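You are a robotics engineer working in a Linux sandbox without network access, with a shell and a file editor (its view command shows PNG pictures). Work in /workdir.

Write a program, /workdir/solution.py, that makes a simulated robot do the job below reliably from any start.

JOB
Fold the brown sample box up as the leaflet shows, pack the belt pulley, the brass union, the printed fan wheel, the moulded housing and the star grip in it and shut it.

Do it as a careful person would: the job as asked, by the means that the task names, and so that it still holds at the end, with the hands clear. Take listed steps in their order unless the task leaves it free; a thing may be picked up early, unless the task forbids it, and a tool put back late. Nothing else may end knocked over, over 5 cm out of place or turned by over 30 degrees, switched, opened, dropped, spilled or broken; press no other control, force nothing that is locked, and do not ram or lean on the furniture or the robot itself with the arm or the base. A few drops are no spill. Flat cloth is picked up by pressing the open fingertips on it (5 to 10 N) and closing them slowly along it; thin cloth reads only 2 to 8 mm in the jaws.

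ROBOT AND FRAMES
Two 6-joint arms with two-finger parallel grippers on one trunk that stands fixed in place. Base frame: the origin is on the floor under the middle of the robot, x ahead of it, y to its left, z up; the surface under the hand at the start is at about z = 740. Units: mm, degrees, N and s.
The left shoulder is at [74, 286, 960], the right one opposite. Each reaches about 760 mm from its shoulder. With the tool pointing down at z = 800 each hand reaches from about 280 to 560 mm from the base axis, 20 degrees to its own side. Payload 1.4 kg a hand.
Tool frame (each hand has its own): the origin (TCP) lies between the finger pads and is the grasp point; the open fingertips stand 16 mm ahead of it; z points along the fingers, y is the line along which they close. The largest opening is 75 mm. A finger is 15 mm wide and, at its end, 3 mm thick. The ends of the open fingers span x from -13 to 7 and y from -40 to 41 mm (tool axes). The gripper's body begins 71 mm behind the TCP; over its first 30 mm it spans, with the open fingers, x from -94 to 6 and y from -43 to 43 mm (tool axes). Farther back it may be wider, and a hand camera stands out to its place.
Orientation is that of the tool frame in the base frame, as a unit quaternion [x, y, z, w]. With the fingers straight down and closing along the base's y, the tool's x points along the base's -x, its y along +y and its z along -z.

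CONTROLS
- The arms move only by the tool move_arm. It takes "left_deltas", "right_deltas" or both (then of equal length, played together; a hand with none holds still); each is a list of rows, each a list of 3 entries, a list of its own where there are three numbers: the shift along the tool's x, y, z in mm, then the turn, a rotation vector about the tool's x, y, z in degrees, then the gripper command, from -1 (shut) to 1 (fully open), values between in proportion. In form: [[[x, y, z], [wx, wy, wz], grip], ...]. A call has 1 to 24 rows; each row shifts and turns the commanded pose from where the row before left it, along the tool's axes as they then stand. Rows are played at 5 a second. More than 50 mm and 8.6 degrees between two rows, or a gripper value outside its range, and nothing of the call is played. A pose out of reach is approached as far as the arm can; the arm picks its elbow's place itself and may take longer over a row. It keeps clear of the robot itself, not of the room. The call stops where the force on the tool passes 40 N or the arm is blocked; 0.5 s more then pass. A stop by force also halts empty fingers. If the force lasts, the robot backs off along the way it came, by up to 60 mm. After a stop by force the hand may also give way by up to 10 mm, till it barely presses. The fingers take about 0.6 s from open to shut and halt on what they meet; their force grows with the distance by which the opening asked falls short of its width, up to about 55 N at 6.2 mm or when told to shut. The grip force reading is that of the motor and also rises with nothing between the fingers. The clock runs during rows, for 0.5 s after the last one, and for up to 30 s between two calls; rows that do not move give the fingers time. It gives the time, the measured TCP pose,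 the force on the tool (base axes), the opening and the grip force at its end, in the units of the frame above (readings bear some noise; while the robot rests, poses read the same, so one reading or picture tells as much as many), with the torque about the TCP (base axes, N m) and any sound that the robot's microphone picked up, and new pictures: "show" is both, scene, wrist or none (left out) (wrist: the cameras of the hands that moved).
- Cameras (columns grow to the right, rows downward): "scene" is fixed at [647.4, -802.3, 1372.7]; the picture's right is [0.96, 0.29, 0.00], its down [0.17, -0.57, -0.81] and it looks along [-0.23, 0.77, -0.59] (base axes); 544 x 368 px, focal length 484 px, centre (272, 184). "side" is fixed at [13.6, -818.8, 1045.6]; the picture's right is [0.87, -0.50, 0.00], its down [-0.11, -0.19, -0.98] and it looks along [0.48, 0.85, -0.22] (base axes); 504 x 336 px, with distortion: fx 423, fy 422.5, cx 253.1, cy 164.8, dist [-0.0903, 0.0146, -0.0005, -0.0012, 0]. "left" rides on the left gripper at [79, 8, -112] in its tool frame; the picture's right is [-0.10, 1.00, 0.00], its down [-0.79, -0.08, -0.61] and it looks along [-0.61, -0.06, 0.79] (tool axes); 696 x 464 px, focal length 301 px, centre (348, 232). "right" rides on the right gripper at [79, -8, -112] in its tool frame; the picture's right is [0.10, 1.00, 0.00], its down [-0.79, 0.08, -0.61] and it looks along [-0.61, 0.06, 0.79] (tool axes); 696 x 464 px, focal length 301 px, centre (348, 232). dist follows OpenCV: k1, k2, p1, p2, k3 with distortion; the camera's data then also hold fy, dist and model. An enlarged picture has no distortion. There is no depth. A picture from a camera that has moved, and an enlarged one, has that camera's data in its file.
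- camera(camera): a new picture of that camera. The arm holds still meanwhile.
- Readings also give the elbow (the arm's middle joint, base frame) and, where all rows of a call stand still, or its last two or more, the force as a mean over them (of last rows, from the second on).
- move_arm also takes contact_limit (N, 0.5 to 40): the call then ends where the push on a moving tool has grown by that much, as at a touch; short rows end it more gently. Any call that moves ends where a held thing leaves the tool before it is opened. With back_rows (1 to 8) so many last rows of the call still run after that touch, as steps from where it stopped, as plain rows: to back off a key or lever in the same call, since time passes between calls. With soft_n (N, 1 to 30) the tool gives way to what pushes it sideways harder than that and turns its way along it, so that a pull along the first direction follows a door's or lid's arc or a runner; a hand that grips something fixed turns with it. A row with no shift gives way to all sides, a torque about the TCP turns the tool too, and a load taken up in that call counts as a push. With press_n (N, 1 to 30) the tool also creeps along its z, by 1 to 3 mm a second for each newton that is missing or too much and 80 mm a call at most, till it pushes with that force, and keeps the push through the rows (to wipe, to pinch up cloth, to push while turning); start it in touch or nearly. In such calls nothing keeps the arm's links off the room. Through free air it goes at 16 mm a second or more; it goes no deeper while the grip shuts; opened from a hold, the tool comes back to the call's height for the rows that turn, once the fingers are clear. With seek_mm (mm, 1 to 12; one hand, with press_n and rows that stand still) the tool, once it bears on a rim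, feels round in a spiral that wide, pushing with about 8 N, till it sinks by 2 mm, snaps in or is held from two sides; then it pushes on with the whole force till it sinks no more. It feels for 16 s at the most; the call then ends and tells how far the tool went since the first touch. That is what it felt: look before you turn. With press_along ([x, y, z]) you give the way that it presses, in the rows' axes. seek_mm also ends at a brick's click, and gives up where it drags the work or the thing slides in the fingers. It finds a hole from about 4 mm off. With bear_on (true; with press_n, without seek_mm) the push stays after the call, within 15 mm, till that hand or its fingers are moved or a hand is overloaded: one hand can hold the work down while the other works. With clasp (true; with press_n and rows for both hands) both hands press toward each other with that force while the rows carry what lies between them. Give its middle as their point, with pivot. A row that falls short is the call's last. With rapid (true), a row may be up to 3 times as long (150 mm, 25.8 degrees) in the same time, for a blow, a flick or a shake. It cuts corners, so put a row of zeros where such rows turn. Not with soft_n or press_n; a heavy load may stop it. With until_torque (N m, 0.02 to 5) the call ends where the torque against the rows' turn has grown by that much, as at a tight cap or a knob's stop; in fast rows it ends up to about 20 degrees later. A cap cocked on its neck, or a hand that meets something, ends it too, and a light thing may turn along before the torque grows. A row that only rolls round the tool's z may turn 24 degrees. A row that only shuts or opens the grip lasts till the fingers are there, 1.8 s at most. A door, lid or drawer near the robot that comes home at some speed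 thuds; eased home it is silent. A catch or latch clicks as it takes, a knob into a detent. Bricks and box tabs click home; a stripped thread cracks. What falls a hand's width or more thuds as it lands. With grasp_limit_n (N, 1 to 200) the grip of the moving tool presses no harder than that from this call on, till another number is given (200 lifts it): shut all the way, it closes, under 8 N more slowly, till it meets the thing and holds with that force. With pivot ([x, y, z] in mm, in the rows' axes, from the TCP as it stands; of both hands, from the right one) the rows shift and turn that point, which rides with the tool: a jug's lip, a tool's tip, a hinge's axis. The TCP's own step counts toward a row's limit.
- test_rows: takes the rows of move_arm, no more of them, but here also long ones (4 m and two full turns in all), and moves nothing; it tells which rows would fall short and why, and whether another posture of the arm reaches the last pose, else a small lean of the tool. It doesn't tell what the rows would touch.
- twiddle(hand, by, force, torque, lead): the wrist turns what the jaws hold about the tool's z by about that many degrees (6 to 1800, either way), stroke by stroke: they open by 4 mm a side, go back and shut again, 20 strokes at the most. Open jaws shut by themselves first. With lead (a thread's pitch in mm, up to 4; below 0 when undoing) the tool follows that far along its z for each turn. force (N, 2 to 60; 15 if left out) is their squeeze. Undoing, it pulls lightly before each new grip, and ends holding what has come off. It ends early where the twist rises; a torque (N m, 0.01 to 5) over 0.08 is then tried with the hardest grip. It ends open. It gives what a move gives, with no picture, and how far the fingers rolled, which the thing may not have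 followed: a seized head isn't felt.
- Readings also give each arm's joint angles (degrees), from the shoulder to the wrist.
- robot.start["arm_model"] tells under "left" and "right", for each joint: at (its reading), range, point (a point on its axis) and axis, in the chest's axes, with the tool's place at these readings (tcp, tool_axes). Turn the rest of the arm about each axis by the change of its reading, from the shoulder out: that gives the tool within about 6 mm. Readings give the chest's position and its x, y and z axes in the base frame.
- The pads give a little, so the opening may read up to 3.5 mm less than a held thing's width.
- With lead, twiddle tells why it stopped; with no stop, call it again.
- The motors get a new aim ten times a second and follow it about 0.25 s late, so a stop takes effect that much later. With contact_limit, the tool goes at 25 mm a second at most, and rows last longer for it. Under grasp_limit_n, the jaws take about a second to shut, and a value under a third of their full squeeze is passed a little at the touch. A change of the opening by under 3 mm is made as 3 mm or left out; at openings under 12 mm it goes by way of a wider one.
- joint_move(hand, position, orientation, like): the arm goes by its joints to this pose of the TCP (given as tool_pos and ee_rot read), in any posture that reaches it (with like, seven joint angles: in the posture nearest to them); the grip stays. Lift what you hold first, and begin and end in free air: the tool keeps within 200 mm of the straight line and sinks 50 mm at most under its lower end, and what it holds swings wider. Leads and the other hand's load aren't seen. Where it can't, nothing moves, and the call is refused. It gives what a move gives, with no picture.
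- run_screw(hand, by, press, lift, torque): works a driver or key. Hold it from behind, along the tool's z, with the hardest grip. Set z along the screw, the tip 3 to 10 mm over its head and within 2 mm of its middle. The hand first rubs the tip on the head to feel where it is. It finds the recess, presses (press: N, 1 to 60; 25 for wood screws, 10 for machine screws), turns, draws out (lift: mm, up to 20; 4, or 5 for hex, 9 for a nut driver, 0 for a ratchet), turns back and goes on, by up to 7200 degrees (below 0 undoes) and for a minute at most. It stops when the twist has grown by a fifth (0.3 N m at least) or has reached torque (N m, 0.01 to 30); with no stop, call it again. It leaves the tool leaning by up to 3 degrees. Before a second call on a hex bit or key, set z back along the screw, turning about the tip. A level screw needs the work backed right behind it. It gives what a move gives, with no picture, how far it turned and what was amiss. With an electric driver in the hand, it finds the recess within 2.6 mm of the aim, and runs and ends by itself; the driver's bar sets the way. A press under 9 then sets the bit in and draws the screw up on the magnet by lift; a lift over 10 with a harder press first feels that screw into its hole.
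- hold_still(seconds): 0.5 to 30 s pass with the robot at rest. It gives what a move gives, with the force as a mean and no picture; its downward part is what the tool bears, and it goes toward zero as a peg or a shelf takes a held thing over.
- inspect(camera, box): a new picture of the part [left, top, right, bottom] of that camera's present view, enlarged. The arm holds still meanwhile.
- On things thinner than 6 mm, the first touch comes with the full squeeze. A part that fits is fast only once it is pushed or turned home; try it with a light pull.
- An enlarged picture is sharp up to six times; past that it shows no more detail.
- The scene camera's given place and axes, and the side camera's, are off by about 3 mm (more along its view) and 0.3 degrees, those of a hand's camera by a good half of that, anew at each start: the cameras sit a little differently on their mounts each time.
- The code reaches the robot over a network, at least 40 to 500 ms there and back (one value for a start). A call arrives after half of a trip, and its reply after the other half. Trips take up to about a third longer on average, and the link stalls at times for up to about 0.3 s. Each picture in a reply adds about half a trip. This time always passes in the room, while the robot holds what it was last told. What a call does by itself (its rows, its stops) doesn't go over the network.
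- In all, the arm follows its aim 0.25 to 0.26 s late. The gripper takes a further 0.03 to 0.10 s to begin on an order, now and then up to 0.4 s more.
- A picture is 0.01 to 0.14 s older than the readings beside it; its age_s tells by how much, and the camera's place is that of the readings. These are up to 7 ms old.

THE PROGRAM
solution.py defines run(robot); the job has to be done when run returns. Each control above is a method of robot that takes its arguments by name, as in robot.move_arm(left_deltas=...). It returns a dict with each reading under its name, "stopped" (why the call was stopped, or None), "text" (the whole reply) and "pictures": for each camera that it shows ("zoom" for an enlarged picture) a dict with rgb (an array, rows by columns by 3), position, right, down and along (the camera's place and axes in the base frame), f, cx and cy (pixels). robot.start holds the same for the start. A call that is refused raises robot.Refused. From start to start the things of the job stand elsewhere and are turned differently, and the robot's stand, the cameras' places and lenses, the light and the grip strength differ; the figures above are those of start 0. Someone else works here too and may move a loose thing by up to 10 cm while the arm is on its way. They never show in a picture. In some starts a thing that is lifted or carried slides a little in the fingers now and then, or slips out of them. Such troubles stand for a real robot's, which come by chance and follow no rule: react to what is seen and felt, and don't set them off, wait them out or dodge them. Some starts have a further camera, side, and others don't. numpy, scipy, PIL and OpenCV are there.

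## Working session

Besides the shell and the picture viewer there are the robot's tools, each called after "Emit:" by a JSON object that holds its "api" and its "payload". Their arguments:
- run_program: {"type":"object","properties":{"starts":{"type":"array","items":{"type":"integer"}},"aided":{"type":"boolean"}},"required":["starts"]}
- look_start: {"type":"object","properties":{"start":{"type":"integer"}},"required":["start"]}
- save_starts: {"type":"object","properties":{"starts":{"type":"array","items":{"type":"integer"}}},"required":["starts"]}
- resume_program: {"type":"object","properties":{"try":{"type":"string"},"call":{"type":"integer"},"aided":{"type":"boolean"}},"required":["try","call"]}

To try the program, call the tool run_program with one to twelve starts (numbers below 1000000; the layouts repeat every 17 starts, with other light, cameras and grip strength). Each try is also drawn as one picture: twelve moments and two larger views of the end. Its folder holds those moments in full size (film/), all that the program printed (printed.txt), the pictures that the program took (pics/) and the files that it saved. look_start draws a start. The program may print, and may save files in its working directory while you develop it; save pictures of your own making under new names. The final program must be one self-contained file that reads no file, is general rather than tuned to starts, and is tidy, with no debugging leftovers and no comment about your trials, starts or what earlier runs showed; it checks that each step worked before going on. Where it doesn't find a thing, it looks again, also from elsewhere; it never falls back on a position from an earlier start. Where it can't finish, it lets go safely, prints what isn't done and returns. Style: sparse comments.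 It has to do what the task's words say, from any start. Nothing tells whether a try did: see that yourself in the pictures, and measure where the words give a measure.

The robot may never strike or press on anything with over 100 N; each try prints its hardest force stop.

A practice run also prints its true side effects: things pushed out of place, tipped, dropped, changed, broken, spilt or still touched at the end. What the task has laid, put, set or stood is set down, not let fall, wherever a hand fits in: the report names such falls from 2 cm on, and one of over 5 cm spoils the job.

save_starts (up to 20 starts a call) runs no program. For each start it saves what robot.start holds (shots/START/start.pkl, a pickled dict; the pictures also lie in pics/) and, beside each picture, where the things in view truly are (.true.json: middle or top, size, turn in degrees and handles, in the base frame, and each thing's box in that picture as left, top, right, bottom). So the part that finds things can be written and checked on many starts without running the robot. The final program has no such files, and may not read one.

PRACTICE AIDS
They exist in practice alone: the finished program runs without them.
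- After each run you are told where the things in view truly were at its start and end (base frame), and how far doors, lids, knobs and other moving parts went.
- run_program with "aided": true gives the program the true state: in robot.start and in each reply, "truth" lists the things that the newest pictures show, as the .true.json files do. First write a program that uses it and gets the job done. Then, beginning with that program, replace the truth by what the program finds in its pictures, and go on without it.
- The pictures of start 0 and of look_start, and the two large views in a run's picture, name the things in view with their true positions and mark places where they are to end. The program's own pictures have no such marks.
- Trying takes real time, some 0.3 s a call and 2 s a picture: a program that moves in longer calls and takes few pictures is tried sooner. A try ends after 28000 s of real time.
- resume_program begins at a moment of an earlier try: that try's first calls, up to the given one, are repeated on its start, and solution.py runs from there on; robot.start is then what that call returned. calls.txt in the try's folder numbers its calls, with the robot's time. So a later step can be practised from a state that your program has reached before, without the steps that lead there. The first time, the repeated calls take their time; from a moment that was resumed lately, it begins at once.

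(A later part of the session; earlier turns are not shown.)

```bash
cd /workdir && for s in 13 0; do echo == $s; cut -c1-150 runs/055_start$s/log.txt | grep -v "CLASH.*box" | head -95; done
```

```text
== 13
# calibrate 0 0
6 calibrated | dB 4 -3 -1 0 |
parts 448 266, 318 220, 430 -261, 286 -244, 355 -329, 429 -260, 449 264, 314 221, 447 269, 424 -259, 356 -327, 279 -252,
# straighten 6 22
  look 9 left [201  19] [-4.1 13.3  0. ]
  look 9 right [204  12] [ 0.2  0.2 -0.2]
  look 10 left [240  49] [-0.1  0.4 -0. ]
  look 10 right [255  14] [-0.1 -0.3 -0.1]
10 straight | dB 5 -3 -0 0 |
# tip left 10 38
  look 11 right [123  21] [-0.1 -0.2 -0.1]
13 in | 29 -136 0 | F 3 8 -5 w 70 | dB 5 -3 -0 0 |
14 top | 36 -70 122 | F 6 3 1 w 70 | dB 5 -3 -0 2 | 1.7 1.2
16 set | dB 6 -4 -0 0 | 4.4 1.2
# left side 16 62
  look 17 right [119  12] [-0.4  1.3  0.1]
19 under | -2 142 1 | F 2 -4 -5 w 0 | dB 5 -3 -0 0 | 4.4
20 a60 | -4 130 26 | F 0 -7 2 w 0 | dB 5 -3 -0 0 | 36.6
21 a150 | -1 67 28 | F 1 -5 -6 w 0 | dB 5 -3 -0 0 | 135.8
23 rest | dB 5 -3 -0 0 | 72.2
# tip right 23 84
  look 24 left [179  12] [-0.1  0.4  0. ]
27 top | 20 55 126 | F 6 -5 2 w 2 | dB 5 -19 -0 34 | 31.9 70.7
30 set | dB 5 -4 -0 0 | 12.9 70.2
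# right side 30 106
33 under | 1 -140 2 | F -2 3 -2 w 0 | dB 6 -3 -0 0 | 12.9
34 a60 | -2 -116 32 | F 10 4 1 w 0 | dB 6 -3 -0 0 | 60.7
35 a150 | -1 -68 29 | F 2 5 -5 w 0 | dB 6 -3 -0 0 | 135.9
37 rest | dB 6 -3 -0 0 | 71.8
# left ears 37 128
  look 38 left [165  24] [-0.9 -1.2  0.1]
42 front ear | -102 77 25 | F -1 1 -0 w 2 | dB 6 -4 0 0 | 29.6 69.3
43 top | -49 59 32 | F 1 0 3 w 2 | dB 6 -4 0 0 | 112.6 69.4
44 rest | dB 6 -4 0 0 | 57.2 69.1
46 back ear | 107 99 19 | F 2 -1 -1 w 2 | dB 6 -3 0 0 | 0.0 68.8
48 top | 35 72 28 | F -2 1 -0 w 2 | dB 6 -3 0 0 | 137.8 69.6
49 rest | dB 6 -3 0 0 | 72.2 69.6
# right ears 50 174
  look 51 right [181  22] [-0.6 -0.2  0.1]
55 front ear | -103 -78 26 | F 2 1 -2 w 2 | dB 6 -3 -0 0 | 29.8 69.3
56 top | -47 -59 33 | F 1 1 1 w 2 | dB 6 -3 -0 0 | 113.1 68.7
57 rest | dB 6 -3 -0 0 | 57.5 68.4
59 back ear | 109 -98 19 | F 1 0 -1 w 2 | dB 6 -3 -0 0 | -0.5 68.6
61 top | 35 -71 29 | F -2 -1 -0 w 2 | dB 6 -3 -0 0 | 137.4 69.5
62 rest | dB 6 -3 -0 0 | 72.0 69.4
# tip front 63 220
CLASH 66 beam left 0
67 top | -44 97 74 | F -3 1 1 w 2 | dB -25 -3 -0 55 | 53.7 69.0
70 set | dB 4 -7 -0 0 | 23.8 68.9
# front 70 242
  look 71 right [135  24] [-1.  4.  0.]
  look 71 left [156  14] [1.5 0.1 0. ]
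72 held | 19 -94 16 | F -2 -1 -13 w 2 | dB 5 -0 -0 0 | 23.5 68.9 56.9
74 hooked | -67 30 87 | F 8 -3 1 w 30 | dB 6 1 -1 0 | 74.2 8.0
75 let go | -157 50 75 | F -2 2 1 w 0 | dB 6 1 -1 0 | 34.6 1.4
77 up | -73 45 81 | F 2 -1 -2 w 0 | dB 6 1 -1 0 | 83.0 7.5 6.6 85.7 59.8 89.1 89.1
78 b30 | -61 49 77 | F 6 -2 -3 w 25 | dB 10 2 -2 0 | 90.7 18.9 12.3 98.6 60.4 90.2 89.3
79 b60 | -53 48 67 | F 6 -3 -6 w 38 | dB 10 2 -3 0 | 90.6 45.9 13.8 110.8 67.3 90.1 89.3
80 b90 | -51 46 52 | F 2 -1 -7 w 45 | dB 10 2 -3 0 | 90.5 72.1 13.4 115.3 84.2 90.0 89.3
81 z28 | -50 45 31 | F 1 1 -7 w 34 | dB 9 2 -2 0 | 89.9 97.4 28.4 89.9 90.0 89.6 89.9
82 z14 | -52 46 19 | F -0 0 -4 w 30 | dB 9 1 -2 0 | 88.2 95.6 50.8 89.5 89.8 89.5 89.7
83 shut | -60 47 18 | F -2 -0 -2 w 9 | dB 9 1 -2 0 | 89.9 70.7 109.4 89.6 88.3 89.6 89.5
# tabs 85 283
  look 86 left [127  53] [-2.9 -3.6 -0.5]
  look 86 right [208  17] [ 2.6  1.5 -0.6]
88 seat | -66 3 60 | F -0 -2 -24 w 0 | dB 8 -3 0 0 | 52.0 41.2 63.5
91 seat | -70 40 62 | F 0 -1 -25 w 0 | dB 8 -3 0 0 | 50.6 40.0 61.4
94 seat | -38 -28 45 | F -4 1 -16 w 0 | dB 6 -3 0 0 | 78.2 52.5 65.3
# back ears 95 319
  look 99 left [ 90 134] [ 0. -0. -0.]
102 ear flat | 30 86 22 | F -1 2 0 w 10 | dB 59 -17 -7 11 | 56.4
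103 ear rest | 80 75 67 | F 2 0 1 w 44 | dB 59 -17 -6 11 | 56.4
  look 107 right [123  54] [-0. -0.  0.]
109 ear flat | 37 -90 24 | F -2 -2 0 w 9 | dB 5 -1 -1 1 | 172.0
110 ear rest | 83 -78 68 | F -0 -0 3 w 44 | dB 10 3 2 0 | 90.1
# back 110 367
  look 111 right [153  16] [-10.6  -9.5   0.3]
114 under | 182 -107 40 | F 2 1 -1 w 0 | dB 35 42 27 11 | (-0.4) ?
116 back up | 41 -106 102 | F -2 0 2 w 0 | dB 42 32 17 0 | (-0.4) ? 90.0 56.7
117 rest | 182 -151 64 | F -3 0 3 w 0 | dB 42 32 17 0 | (-0.4) ? (1.2)
# tuck 117 390
  look 118 right [173   5] [-81.3 -53.    0.2]
LIMIT 118 right 18 97 14 121 39 88 -296
CLASH 118 table right -28
STOP 120 stopped in row 4 (right hand): the force on the tool passed its limit at 40 N (the readings are from after the stop); the commanded pose is n
Traceback (most recent call last):
  File "solution.py", line 1362, in run
    marks[n]=pickle.dumps(snapshot(j));print('#',n,spy.n,round(spy.t));f()
                                                                       ~^^
  File "solution.py", line 1100, in fold_tuck
    self.travel({k: grip(40, 60, 55, -17)}, ceiling=150)
    ~~~~~~~~~~~^^^^^^^^^^^^^^^^^^^^^^^^^^^^^^^^^^^^^^^^^
  File "solution.py", line 766, in travel
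    self.go(ways, np.eye(4), **options)
    ~~~~~~~^^^^^^^^^^^^^^^^^^^^^^^^^^^^
== 0
# calibrate 0 0
6 calibrated | dB -2 -2 0 0 |
parts 414 -344, 478 -260, 371 -288, 401 178, 490 215, 476 -262, 371 -276, 495 213, 496 218, 406 181, 479 -256, 422 -342, 366 -284,
# straighten 6 22
  look 9 left [207  15] [10.3 -0.7 -0.2]
  look 9 right [205  22] [ 0.5  0.3 -0.1]
  look 10 right [199  24] [-0.2 -0.3 -0.1]
10 straight | dB -0 -3 0 0 |
# tip left 10 39
  look 11 left [138  17] [-0.3 -0.3  0.1]
  look 11 right [121  74] [0. 0. 0.]
13 in | 30 -136 2 | F 2 6 -3 w 71 | dB 0 -3 0 0 |
14 top | 26 -76 120 | F 3 1 1 w 70 | dB 0 -3 0 3 | 3.3 1.5
16 set | dB 1 -4 0 0 | 6.0 1.5
# left side 16 62
  look 17 right [123  88] [0. 0. 0.]
  look 17 left [132  21] [ 1.5  2.  -0.1]
19 under | -1 139 1 | F 1 -2 -1 w 0 | dB 1 -2 -0 0 | 6.0
20 a60 | -1 125 30 | F 1 -6 -0 w 0 | dB 1 -2 -0 0 | 47.0
21 a150 | -1 69 27 | F 1 -5 -4 w 0 | dB 1 -2 -0 0 | 135.2
23 rest | dB 1 -2 -0 0 | 70.9
# tip right 23 84
  look 24 right [123  86] [0. 0. 0.]
  look 24 left [178  24] [-0.4 -0.5  0.1]
27 top | 19 56 126 | F -2 3 2 w 2 | dB 1 -18 -0 34 | 33.0 69.3
30 set | dB -0 -3 -0 0 | 13.0 68.8
# right side 30 105
  look 31 left [113  71] [0. 0. 0.]
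  look 31 right [115  86] [0. 0. 0.]
33 under | -1 -135 2 | F -6 4 -1 w 0 | dB -0 -3 -0 0 | 13.0
34 a60 | -1 -116 30 | F 0 5 1 w 0 | dB -0 -3 -0 0 | 57.6
35 a150 | -1 -68 28 | F 2 3 -5 w 0 | dB -0 -3 -0 0 | 135.9
37 rest | dB -0 -3 -0 0 | 71.1
# left ears 37 126
  look 38 right [112  93] [0. 0. 0.]
  look 38 left [165  35] [-1.1 -1.4 -0. ]
CLASH 39 beam left 0
CLASH 41 beam left 1
SHORT 42 left hand out of reach, approached as far as the arm can: row 3 (row 3: the arm would meet the robot's body; short by 9.0 mm and 0.0 degrees)
SHORT 43 left hand out of reach, approached as far as the arm can: row 1 (row 1: the arm would meet the robot's body; short by 28.0 mm and 1.0 degrees
43 front ear | -102 92 53 | F -1 1 1 w 0 | dB -0 -4 0 0 | -1.3 68.8
44 top | -45 52 39 | F -0 1 -0 w 0 | dB -0 -4 0 0 | -1.3 68.8
45 rest | dB -0 -4 0 0 | -1.3 68.8
49 back ear | 109 99 20 | F 1 -1 -0 w 2 | dB -0 -4 0 0 | -0.3 67.6
51 top | 34 72 32 | F -2 3 -0 w 2 | dB -0 -4 0 0 | 137.6 67.6
52 rest | dB -0 -4 0 0 | 71.2 67.9
# right ears 53 170
  look 54 left [110  29] [ 0.4  0.6 -0. ]
  look 54 right [167  50] [-0.3 -0.4  0. ]
LIMIT 55 right 27 2 140 31 70 -131 283
LIMIT 57 right 31 13 143 16 71 -126 297
58 front ear | -103 -73 31 | F 2 1 -3 w 2 | dB -0 -4 0 0 | 37.7 66.1
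59 top | -45 -57 36 | F 0 0 -2 w 2 | dB 1 -5 0 0 | 112.8 67.2
60 rest | dB 1 -5 0 0 | 56.6 67.3
62 back ear | 109 -98 18 | F 2 0 -1 w 2 | dB 1 -5 0 0 | -0.7 68.4
LIMIT 62 right 25 35 105 33 70 -121 156
64 top | 36 -73 27 | F -3 -0 1 w 2 | dB -0 -6 -1 0 | 134.5 69.5
65 rest | dB -0 -6 -1 0 | 70.8 70.0
# tip front 66 215
  look 67 right [75 24] [1.  1.5 0.2]
  look 67 left [162  26] [-0.8 -0.1  0.3]
CLASH 69 beam left -11
SHORT 70 left hand out of reach, approached as far as the arm can: row 14 (row 14: the arm would meet the robot's body; short by 4.0 mm and 3.0 degree
SHORT 71 left hand out of reach, approached as far as the arm can: row 1 (row 1: the arm would meet the robot's body; short by 7.0 mm and 8.0 degrees)
71 top | -20 96 86 | F -5 -3 -5 w 2 | dB -19 -4 -0 33 | 1.9 68.2
SHORT 72 left hand out of reach, approached as far as the arm can: row 1 (row 1: the arm would meet the robot's body; short by 5.0 mm and 4.0 degrees)
75 set | dB -18 -5 -8 0 | -0.3 65.4
# front 75 237
  look 78 right [132  70] [0. 0. 0.]
  look 78 left [79 14] [ 11.8 -12.7  -0. ]
79 held | 21 -98 16 | F -4 -2 -11 w 2 | dB 1 -4 -0 0 | 0.0 69.8 56.1
82 hooked | -56 40 89 | F 2 -1 1 w 30 | dB 8 -1 -2 0 | 0.5 9.5
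CLASH 82 beam left 5
83 let go | -154 50 78 | F -3 4 -0 w 0 | dB 8 -1 -2 0 | 0.5 9.5
CLASH 83 beam left 4
85 up | -58 46 79 | F 2 -2 0 w 0 | dB 7 -2 -1 0 | 0.5 9.6 -0.8 1.0 65.4 56.1 88.9
86 b30 | -26 43 79 | F 0 -0 0 w 26 | dB 6 -2 -1 0 | 0.5 9.6 (-0.8) 1.0 65.4 56.1 88.9
87 b60 | -39 48 58 | F 1 -1 -3 w 39 | dB 6 -2 -1 0 | 0.4 9.6 -0.8 1.0 65.4 56.1 88.9
88 b90 | -60 60 34 | F 1 -2 -0 w 45 | dB 6 -2 -1 0 | 0.4 9.6 -0.8 1.0 65.4 56.1 88.9
89 z28 | -64 62 14 | F -1 1 -1 w 34 | dB 6 -2 -1 0 | 0.4 9.6 -0.8 1.0 65.4 56.1 89.0
90 z14 | -62 57 5 | F -2 2 -0 w 30 | dB 6 -2 -1 0 | 0.4 9.6 -0.8 1.0 65.4 56.1 89.0
91 shut | -66 51 10 | F 0 0 2 w 0 | dB 6 -2 -1 0 | 0.4 9.6 -0.8 1.0 65.4 56.1 89.0
# tabs 93 278
  look 94 left [128  56] [-0.8 -7.4 -1.5]
  look 94 right [146  82] [-0. -0. -0.]
96 seat | -85 56 2 | F -1 1 -4 w 0 | dB 6 -11 -0 0 | -0.0 9.6 -0.8
99 seat | -88 96 2 | F 1 1 -2 w 0 | dB 4 -3 -2 0 | -0.0 9.6 -0.8
102 seat | -81 24 1 | F 1 -0 -6 w 0 | dB 4 -2 -2 0 | -0.0 9.6 -0.8
# back ears 103 314
  look 107 left [140  71] [ 0. -0.  0.]
110 ear flat | 34 84 28 | F 0 1 -1 w 10 | dB -11 -20 -1 0 | 57.4
111 ear rest | 81 75 71 | F 2 -1 4 w 44 | dB -7 -19 -2 0 | 55.1
  look 115 right [138  93] [-0. -0.  0.]
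117 ear flat | 32 -87 24 | F -1 -1 0 w 10 | dB -24 -23 -10 0 | 100.6
118 ear rest | 82 -75 71 | F -9 -4 1 w 44 | dB -24 -23 -10 0 | 70.7
```

```bash
cd /workdir && cat dev/e4.py; sed -n 1,46p dev/e5.py; ls runs | tr '\n' ' '
```

```text
def side(g):
    k,o='right','left';N=('right side','left side');E=-136.9
    f1,f2,c=A([5,31,16.]),A([5,-31,16.]),A([5,0,16.])
    def W(v1,z1,v2,z2,lam,F=(0,0,0),**kw):
        y=unit([61,v1-v2,z1-z2]);x=rot(X,lam)@Y;x=unit(x-y*(x@y));return Way(hand([0,E+(v1+v2)/2,(z1+z2)/2],np.cross(x,y),x,c),60,F,c,**kw)
    H=lambda u,v,z,f=0,el=80,**kw:Way(hand([u,v,z],lean(-90,el),[-1,0,0]),0,[0,0,-f],**kw)
    g.go({k:W(-4,25,-8,25,3,swing=True),o:H(10,105,40,swing=True)},look=True)
    g.go({o:[H(10,105,3,speed=10),H(10,105,3,16,speed=10)],k:W(-4,8,-8,8,2,speed=10)},rest=1)
    V=[(0,8,7),(0,8,6),(0,8,7.5),(-1,9,7),(1,9,7),(0,8,6)]
    for i,(lam,z,n) in enumerate(V):
        g.go({k:[W(-3,0,-7,1.5,lam,speed=5),W(-3,0,-7,1.5,lam,[0,0,-3],speed=5),W(0,0,-4,1.5,lam,[0,n+1,-3],speed=6)]},rest=1)
        g.go({k:[W(0,z,-3,0,lam,[0,n,-1.5],speed=5),W(-4,z,0,0,lam,[0,n,-1.5],speed=5)]});g.rep(f'{V[i]}',k,(f1,f2),N[1:])
        g.go({k:[W(-3,1,2,8,10,[0,n*.7,0],speed=5),W(4,1,2,10,20,[0,n*.5,0],speed=5),W(4,10,4,10,20,[0,1,.3],speed=5)]},rest=1);g.rep('   up',k,(f1,f2),N[1:]);g.zoom([0,E,10],90)
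        ok=g.spy.tilt[1]>745
        if ok: break
        if i<len(V)-1: g.go({k:[W(3,3,3,3,18,speed=8),W(-12,8,-12,8,lam,speed=8),W(-4,8,-8,8,lam,speed=8)]},look=True)
    if ok:
      g.go({o:[H(25,105,3),H(0,90,30),H(0,-60,30,el=40),H(0,-84,5,el=40,speed=10),H(0,-84,4,15,el=40,speed=10)]},rest=1);g.rep('hold',o,names=N);g.zoom([0,E,10],120)
      def arc(a,f,r=37):
        lam=np.interp(a,[0,20,45],[20,24,35]);d=A([0,-cos(a),sin(a)]);n=A([0,sin(a),cos(a)]);p=A([0,-91.3,1.4])+d*r-n*1.4
        if a<90-lam:
            e=A([0,-91.3,1.4])+d*45.5-n*1.4;p=e+10*A([0,sin(lam),-cos(lam)]);n=unit(n+A([0,.5,0]))
        return W(p[1]-E,p[2],p[1]-E,p[2],lam,n*f,speed=5)
      for top in (30,45,60,90,120):
        for a in np.arange(max(12,g.spy.ang[N[0]][0])+8,top+15,15): a=min(a,top);g.go({k:arc(a,min(6,a*.2))},rest=1)
        g.rep(f'arc {a}',k,(c,),N[:1]);g.zoom([0,E+30,20],120)
        if g.spy.ang[N[0]][0]<3: break
        for a in np.arange(top-15,top-61,-15):
            g.go({k:arc(max(a,15),0)},rest=1);g.rep(f'back {a}',k,(c,),N[:1])
            if g.spy.ang[N[0]][0]>a+6 or a<16: break
      g.spy.hold_still(seconds=10);g.zoom([0,E+30,20],120);g.rep('wait',k,(c,),N)
    g.save()

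def ear(g):
    k,o='left','right';N=('left back ear','left side');pt=A([0,2.5,16.])
    def L(a,out=0,up=0,n=0,t=0,el=86,**kw):
        d=A([cos(a),0,sin(a)]);m=A([-sin(a),0,cos(a)]);p=A([66.3,110,1.4])+d*(53+out)+m*(up-1.4);R=rot(Y,-a*.7)
        M=hand(p,R@lean(180,el),Y,TIP);q=pt*[1,np.sign(-M[0,1]),1];return Way(hand(p,M[:3,2],Y,q),0,m*t-d*n,q,**kw)
    H=lambda z,f=0,**kw:Way(hand([-45,110,z],lean(75,50),[-1,0,0]),0,[0,0,-f],**kw)
    g.go({k:L(0,4,25,swing=True),o:H(40,swing=True)},look=True)
    g.go({o:[H(4,speed=10),H(4,16,speed=10)],k:L(0,4,8,speed=10)},rest=1);g.rep('hold',o)
    for top in (25,40,60):
        a0=max(0,g.spy.ang[N[0]][0])
        if a0>5: break
        g.go({k:[L(0,3,0,speed=5),L(0,3,0,0,-3,speed=5),L(0,0,0,6,-3,speed=6)]},rest=1);g.rep('in',k,names=N)
        for a in np.arange(5,top+1,5):
            g.go({k:L(a,0,0,6.5,min(2,a*.07),speed=4)},rest=1);g.rep(f'up {a}',k,names=N[:1])
            if g.spy.ang[N[0]][0]<a-8: break
        g.zoom([100,110,15],100,'scene');a=max(g.spy.ang[N[0]][0],0)
        g.go({k:[L(a,10,0,speed=8),L(0,20,15)]},rest=1);g.rep('off',k,names=N)
def run(robot):
    g=Dev(robot);g.calibrate();(side if g.spy.B[1,3]<0 else ear)(g)
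def FF(g,name,a): return flap_frame(name,{**g.w.angles(),name:a})
def ear_set(g,k,tops):
    s=SIGN[k];N=(f'{k} back ear',f'{k} side');w=70;pB=A([0,-s*(w/2+1),16]);pA=A([0,s*w/2,16])
    def W(a,up=0,f=0,width=None,**kw):
        d=A([66.3+53*cos(a)+1.4*sin(a)-50.5,0,1.4+53*sin(a)-1.4*cos(a)-2.8]);psi=np.degrees(np.arctan2(d[2],d[0]))-(a<1)*1.2;R=rot(Y,-psi)
        return Way(hand([50.5,s*117,2.8+up],R@-Z,s*Y,pB),width,[0,0,-f],pB,**kw)
    for top in tops:
        a0=max(0,g.spy.ang.get(N[0],(0,))[0])
        if a0>12: break
        g.go({k:W(a0,25,0,74,swing=True)},look=True)
        g.go({k:[W(a0,0,speed=10),W(a0,0,15,speed=10)]},rest=1);g.rep('down',k,(pB,pA),N)
        g.go({k:W(a0,0,15,0)},rest=4,grasp_limit_n=6);g.rep('shut',k,(pB,pA),N)
        for a in np.arange(a0+8,top+8,8):
            g.go({k:W(min(a,top),0,15,speed=4)},rest=1);g.rep(f'up {a}',k,(pB,pA),N[:1])
        g.zoom([90,s*117,15],110)
        g.go({k:[W(top-5,0,8,75),W(top-10,0,0,speed=10),W(top-10,30)]},rest=1,grasp_limit_n=200);g.rep('off',k,names=N)
    g.spy.hold_still(seconds=5);g.rep('later',k,names=N)
    return g.spy.ang[N[0]][0]
def side_fold(g,k,e):
    s=SIGN[k];o=OTHER[k];n=f'{k} side';N=(n,f'{k} back ear',f'{o} side');g.w.expect(N[1],e,3);w=24
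    H=lambda z,f=0,**kw:Way(hand([10,-s*105,z],lean(s*90,80),[-1,0,0]),0,[0,0,-f],**kw)
    zt=lean(-s*90,40);low=A([5,np.sign(-np.cross(zt,-X)[2])*w/2,16])
    U=lambda u,v,z,f=0,**kw:Way(hand([u,s*v,z],zt,-X,low),w,[0,0,-f],low,**kw)
    g.go({o:H(40,swing=True),k:U(96,150,25,swing=True)},look=True)
    g.go({o:[H(3,speed=10),H(3,14,speed=10)],k:[U(96,142,3,speed=10),U(96,142,2,1.5,speed=10)]},rest=1);g.rep('pre',k,(low,),N)
    g.go({k:[U(96,126,2,1.5,speed=6)]},rest=1);g.rep('under',k,(low,),N);g.zoom([90,s*130,10],90)
    g.go({k:[U(96,122,10,speed=6),U(-8,122,10,speed=15)]},rest=1);g.rep('slid',k,(low,),N)
    def P(a,width=None,m=0,f=0,r=20,off=0,**kw):
        F=FF(g,n,a);return Way(hand(at(F,[r,0,off])-[3,0,0],-F[:3,0],-X),width,[0,0,-f],torque=-F[:3,1]*m,**kw)
    g.go({k:P(40,off=w/2-1.4,speed=6)},rest=1);g.rep('deep',k,(low,),N)
    g.go({k:P(40,0,.3,3,speed=4)},rest=2);g.rep('pinch',k,names=N);g.zoom([0,s*110,20],120)
    a=40
    for top in (45,60,90,105,120,135):
        if g.spy.ang[n][0]<10: break
        g.go({k:[P(b,0,.4,4,speed=8) for b in np.linspace(a,top,int((top-a)/12)+2)[1:]]},rest=2);g.rep(f'top {top}',k,names=N);print('   hand',np.degrees(np.arctan2(g.h.where(k)[2,2]*-1,-s*g.h.where(k)[1,2])),'T',g.h.reply[k+'_ft_torque'])
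        if top in(90,135): g.zoom([0,s*100,30],160)
        b=max(40,top-22);g.go({k:[P(b,speed=8),P(b,50)]},rest=2);g.rep('   free',k,names=N);a=max(40,g.spy.ang[n][0])
        if top<135: g.go({k:[P(a),P(a,0)]},rest=2)
    g.go({k:P(a,r=80),o:H(40)},rest=1);g.rep('out',k,names=N)
    for t in (10,30): g.spy.hold_still(seconds=t);g.rep('wait',k,names=N)
    g.zoom([0,s*100,30],160)
def run(robot):
    g=Dev(robot);g.calibrate();top={415:25,392:35,404:45,347:60}[round(g.spy.B[0,3])]
    e=ear_set(g,'right',[top,top+15,top+30])
    if e>6: side_fold(g,'right',e)
    g.save()
002_start4 003_start4 004_start0 005_start4 006_start4 007_start4 008_start4 009_start4 010_start4 011_start4 012_start0 012_start4 012_start7 013_start0 013_start12 013_start7 014_start4 015_start4 016_start12 016_start4 017_start13 017_start4 017_start7 017_start8 018_start13 019_start13 020_start12 020_start13 020_start4 020_start8 021_start16 021_start4 021_start9 022_start13 022_start4 023_start13 023_start4 024_start13 025_start13 026_start13 027_start13 028_start13 029_start13 030_start13 031_start13 032_start13 033_start13 034_start13 035_start13 036_start13 037_start13 038_start13 039_start13 040_start13 041_start13 042_start13 043_start13 044_start13 045_start13 046_start13 047_start13 048_start13 049_start13 050_start13 051_start13 053_start13 054_start13 055_start0 055_start1 055_start13 055_start7 
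```

```bash
cd /workdir && grep -l "ear_set" runs/*/solution.py 2>/dev/null | head; for r in 020_start12 020_start8 020_start4; do echo == $r; grep -v look runs/$r/log.txt | cut -c1-150 | head -32; done; grep -h -A3 " in |" runs/022*/log.txt runs/023*/log.txt | cut -c1-120
```

```text
runs/017_start13/solution.py
runs/017_start4/solution.py
runs/017_start7/solution.py
runs/017_start8/solution.py
== 020_start12
9 down | 2 -141 0 | F -2 1 -3 | dB 6 -1 -0 0 |
10 in | 1 -129 1 | F -4 9 1 | dB 6 6 -0 0 | 0.0
11 a12 | 1 -128 7 | F -0 10 2 | dB 6 7 -0 0 | 8.6
12 a30 | 10 -89 29 | F 5 2 -1 | dB 6 7 -0 0 | 0.0
13 a72 | 7 -77 35 | F 3 1 -0 | dB 6 7 -0 0 | 0.0
== 020_start8
9 down | -2 -142 1 | F 0 1 -4 | dB 12 4 0 0 |
10 in | -1 -129 1 | F 2 9 -2 | dB 13 12 0 0 | 0.0
11 a12 | 10 -77 38 | F -0 0 0 | dB 12 14 0 0 | 0.5
12 a30 | 7 -92 35 | F -1 1 -2 | dB 12 14 0 0 | 0.5
13 a72 | 6 -80 41 | F 1 1 -0 | dB 12 14 0 0 | 0.5
== 020_start4
9 down | -1 -142 1 | F -3 -0 -5 | dB -2 7 0 0 |
10 in | -2 -135 1 | F 1 8 -3 | dB -2 7 0 0 | -0.0
11 a12 | -2 -89 27 | F 0 1 0 | dB -2 8 1 0 | 0.0
12 a30 | 2 -94 32 | F 0 -1 -0 | dB -2 8 1 0 | 0.0
13 a72 | 2 -80 38 | F -0 -1 1 | dB -2 8 1 0 | 0.0
12 in | 28 -135 1 | F 2 7 -2 w 70 | dB 5 -2 0 0 |
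13 top | 36 -71 123 | F 9 5 2 w 70 | dB 5 -2 0 2 | 1.7 1.3
16 set | dB 6 -3 0 0 | 3.3 1.3
# left side 16 53
--
12 in | 28 -135 0 | F 7 10 -4 w 70 | dB -2 6 1 0 |
13 top | 27 -78 123 | F 4 2 1 w 69 | dB -2 6 1 2 | 2.5 1.6
16 set | dB -2 5 1 0 | 6.7 1.5
# left side 16 58
--
12 in | 28 -135 1 | F -0 6 -3 w 70 | dB 5 -2 -0 0 |
13 top | 36 -70 123 | F 9 3 1 w 70 | dB 5 -2 -0 1 | 1.3 1.3
16 set | dB 5 -3 -0 0 | 3.1 1.3
# left side 16 54
--
12 in | 27 -135 0 | F 3 7 -3 w 70 | dB -3 6 1 0 |
13 top | 27 -75 122 | F 2 1 -1 w 70 | dB -3 6 1 3 | 2.5 1.5
16 set | dB -3 5 1 0 | 5.9 1.5
# left side 16 58
```

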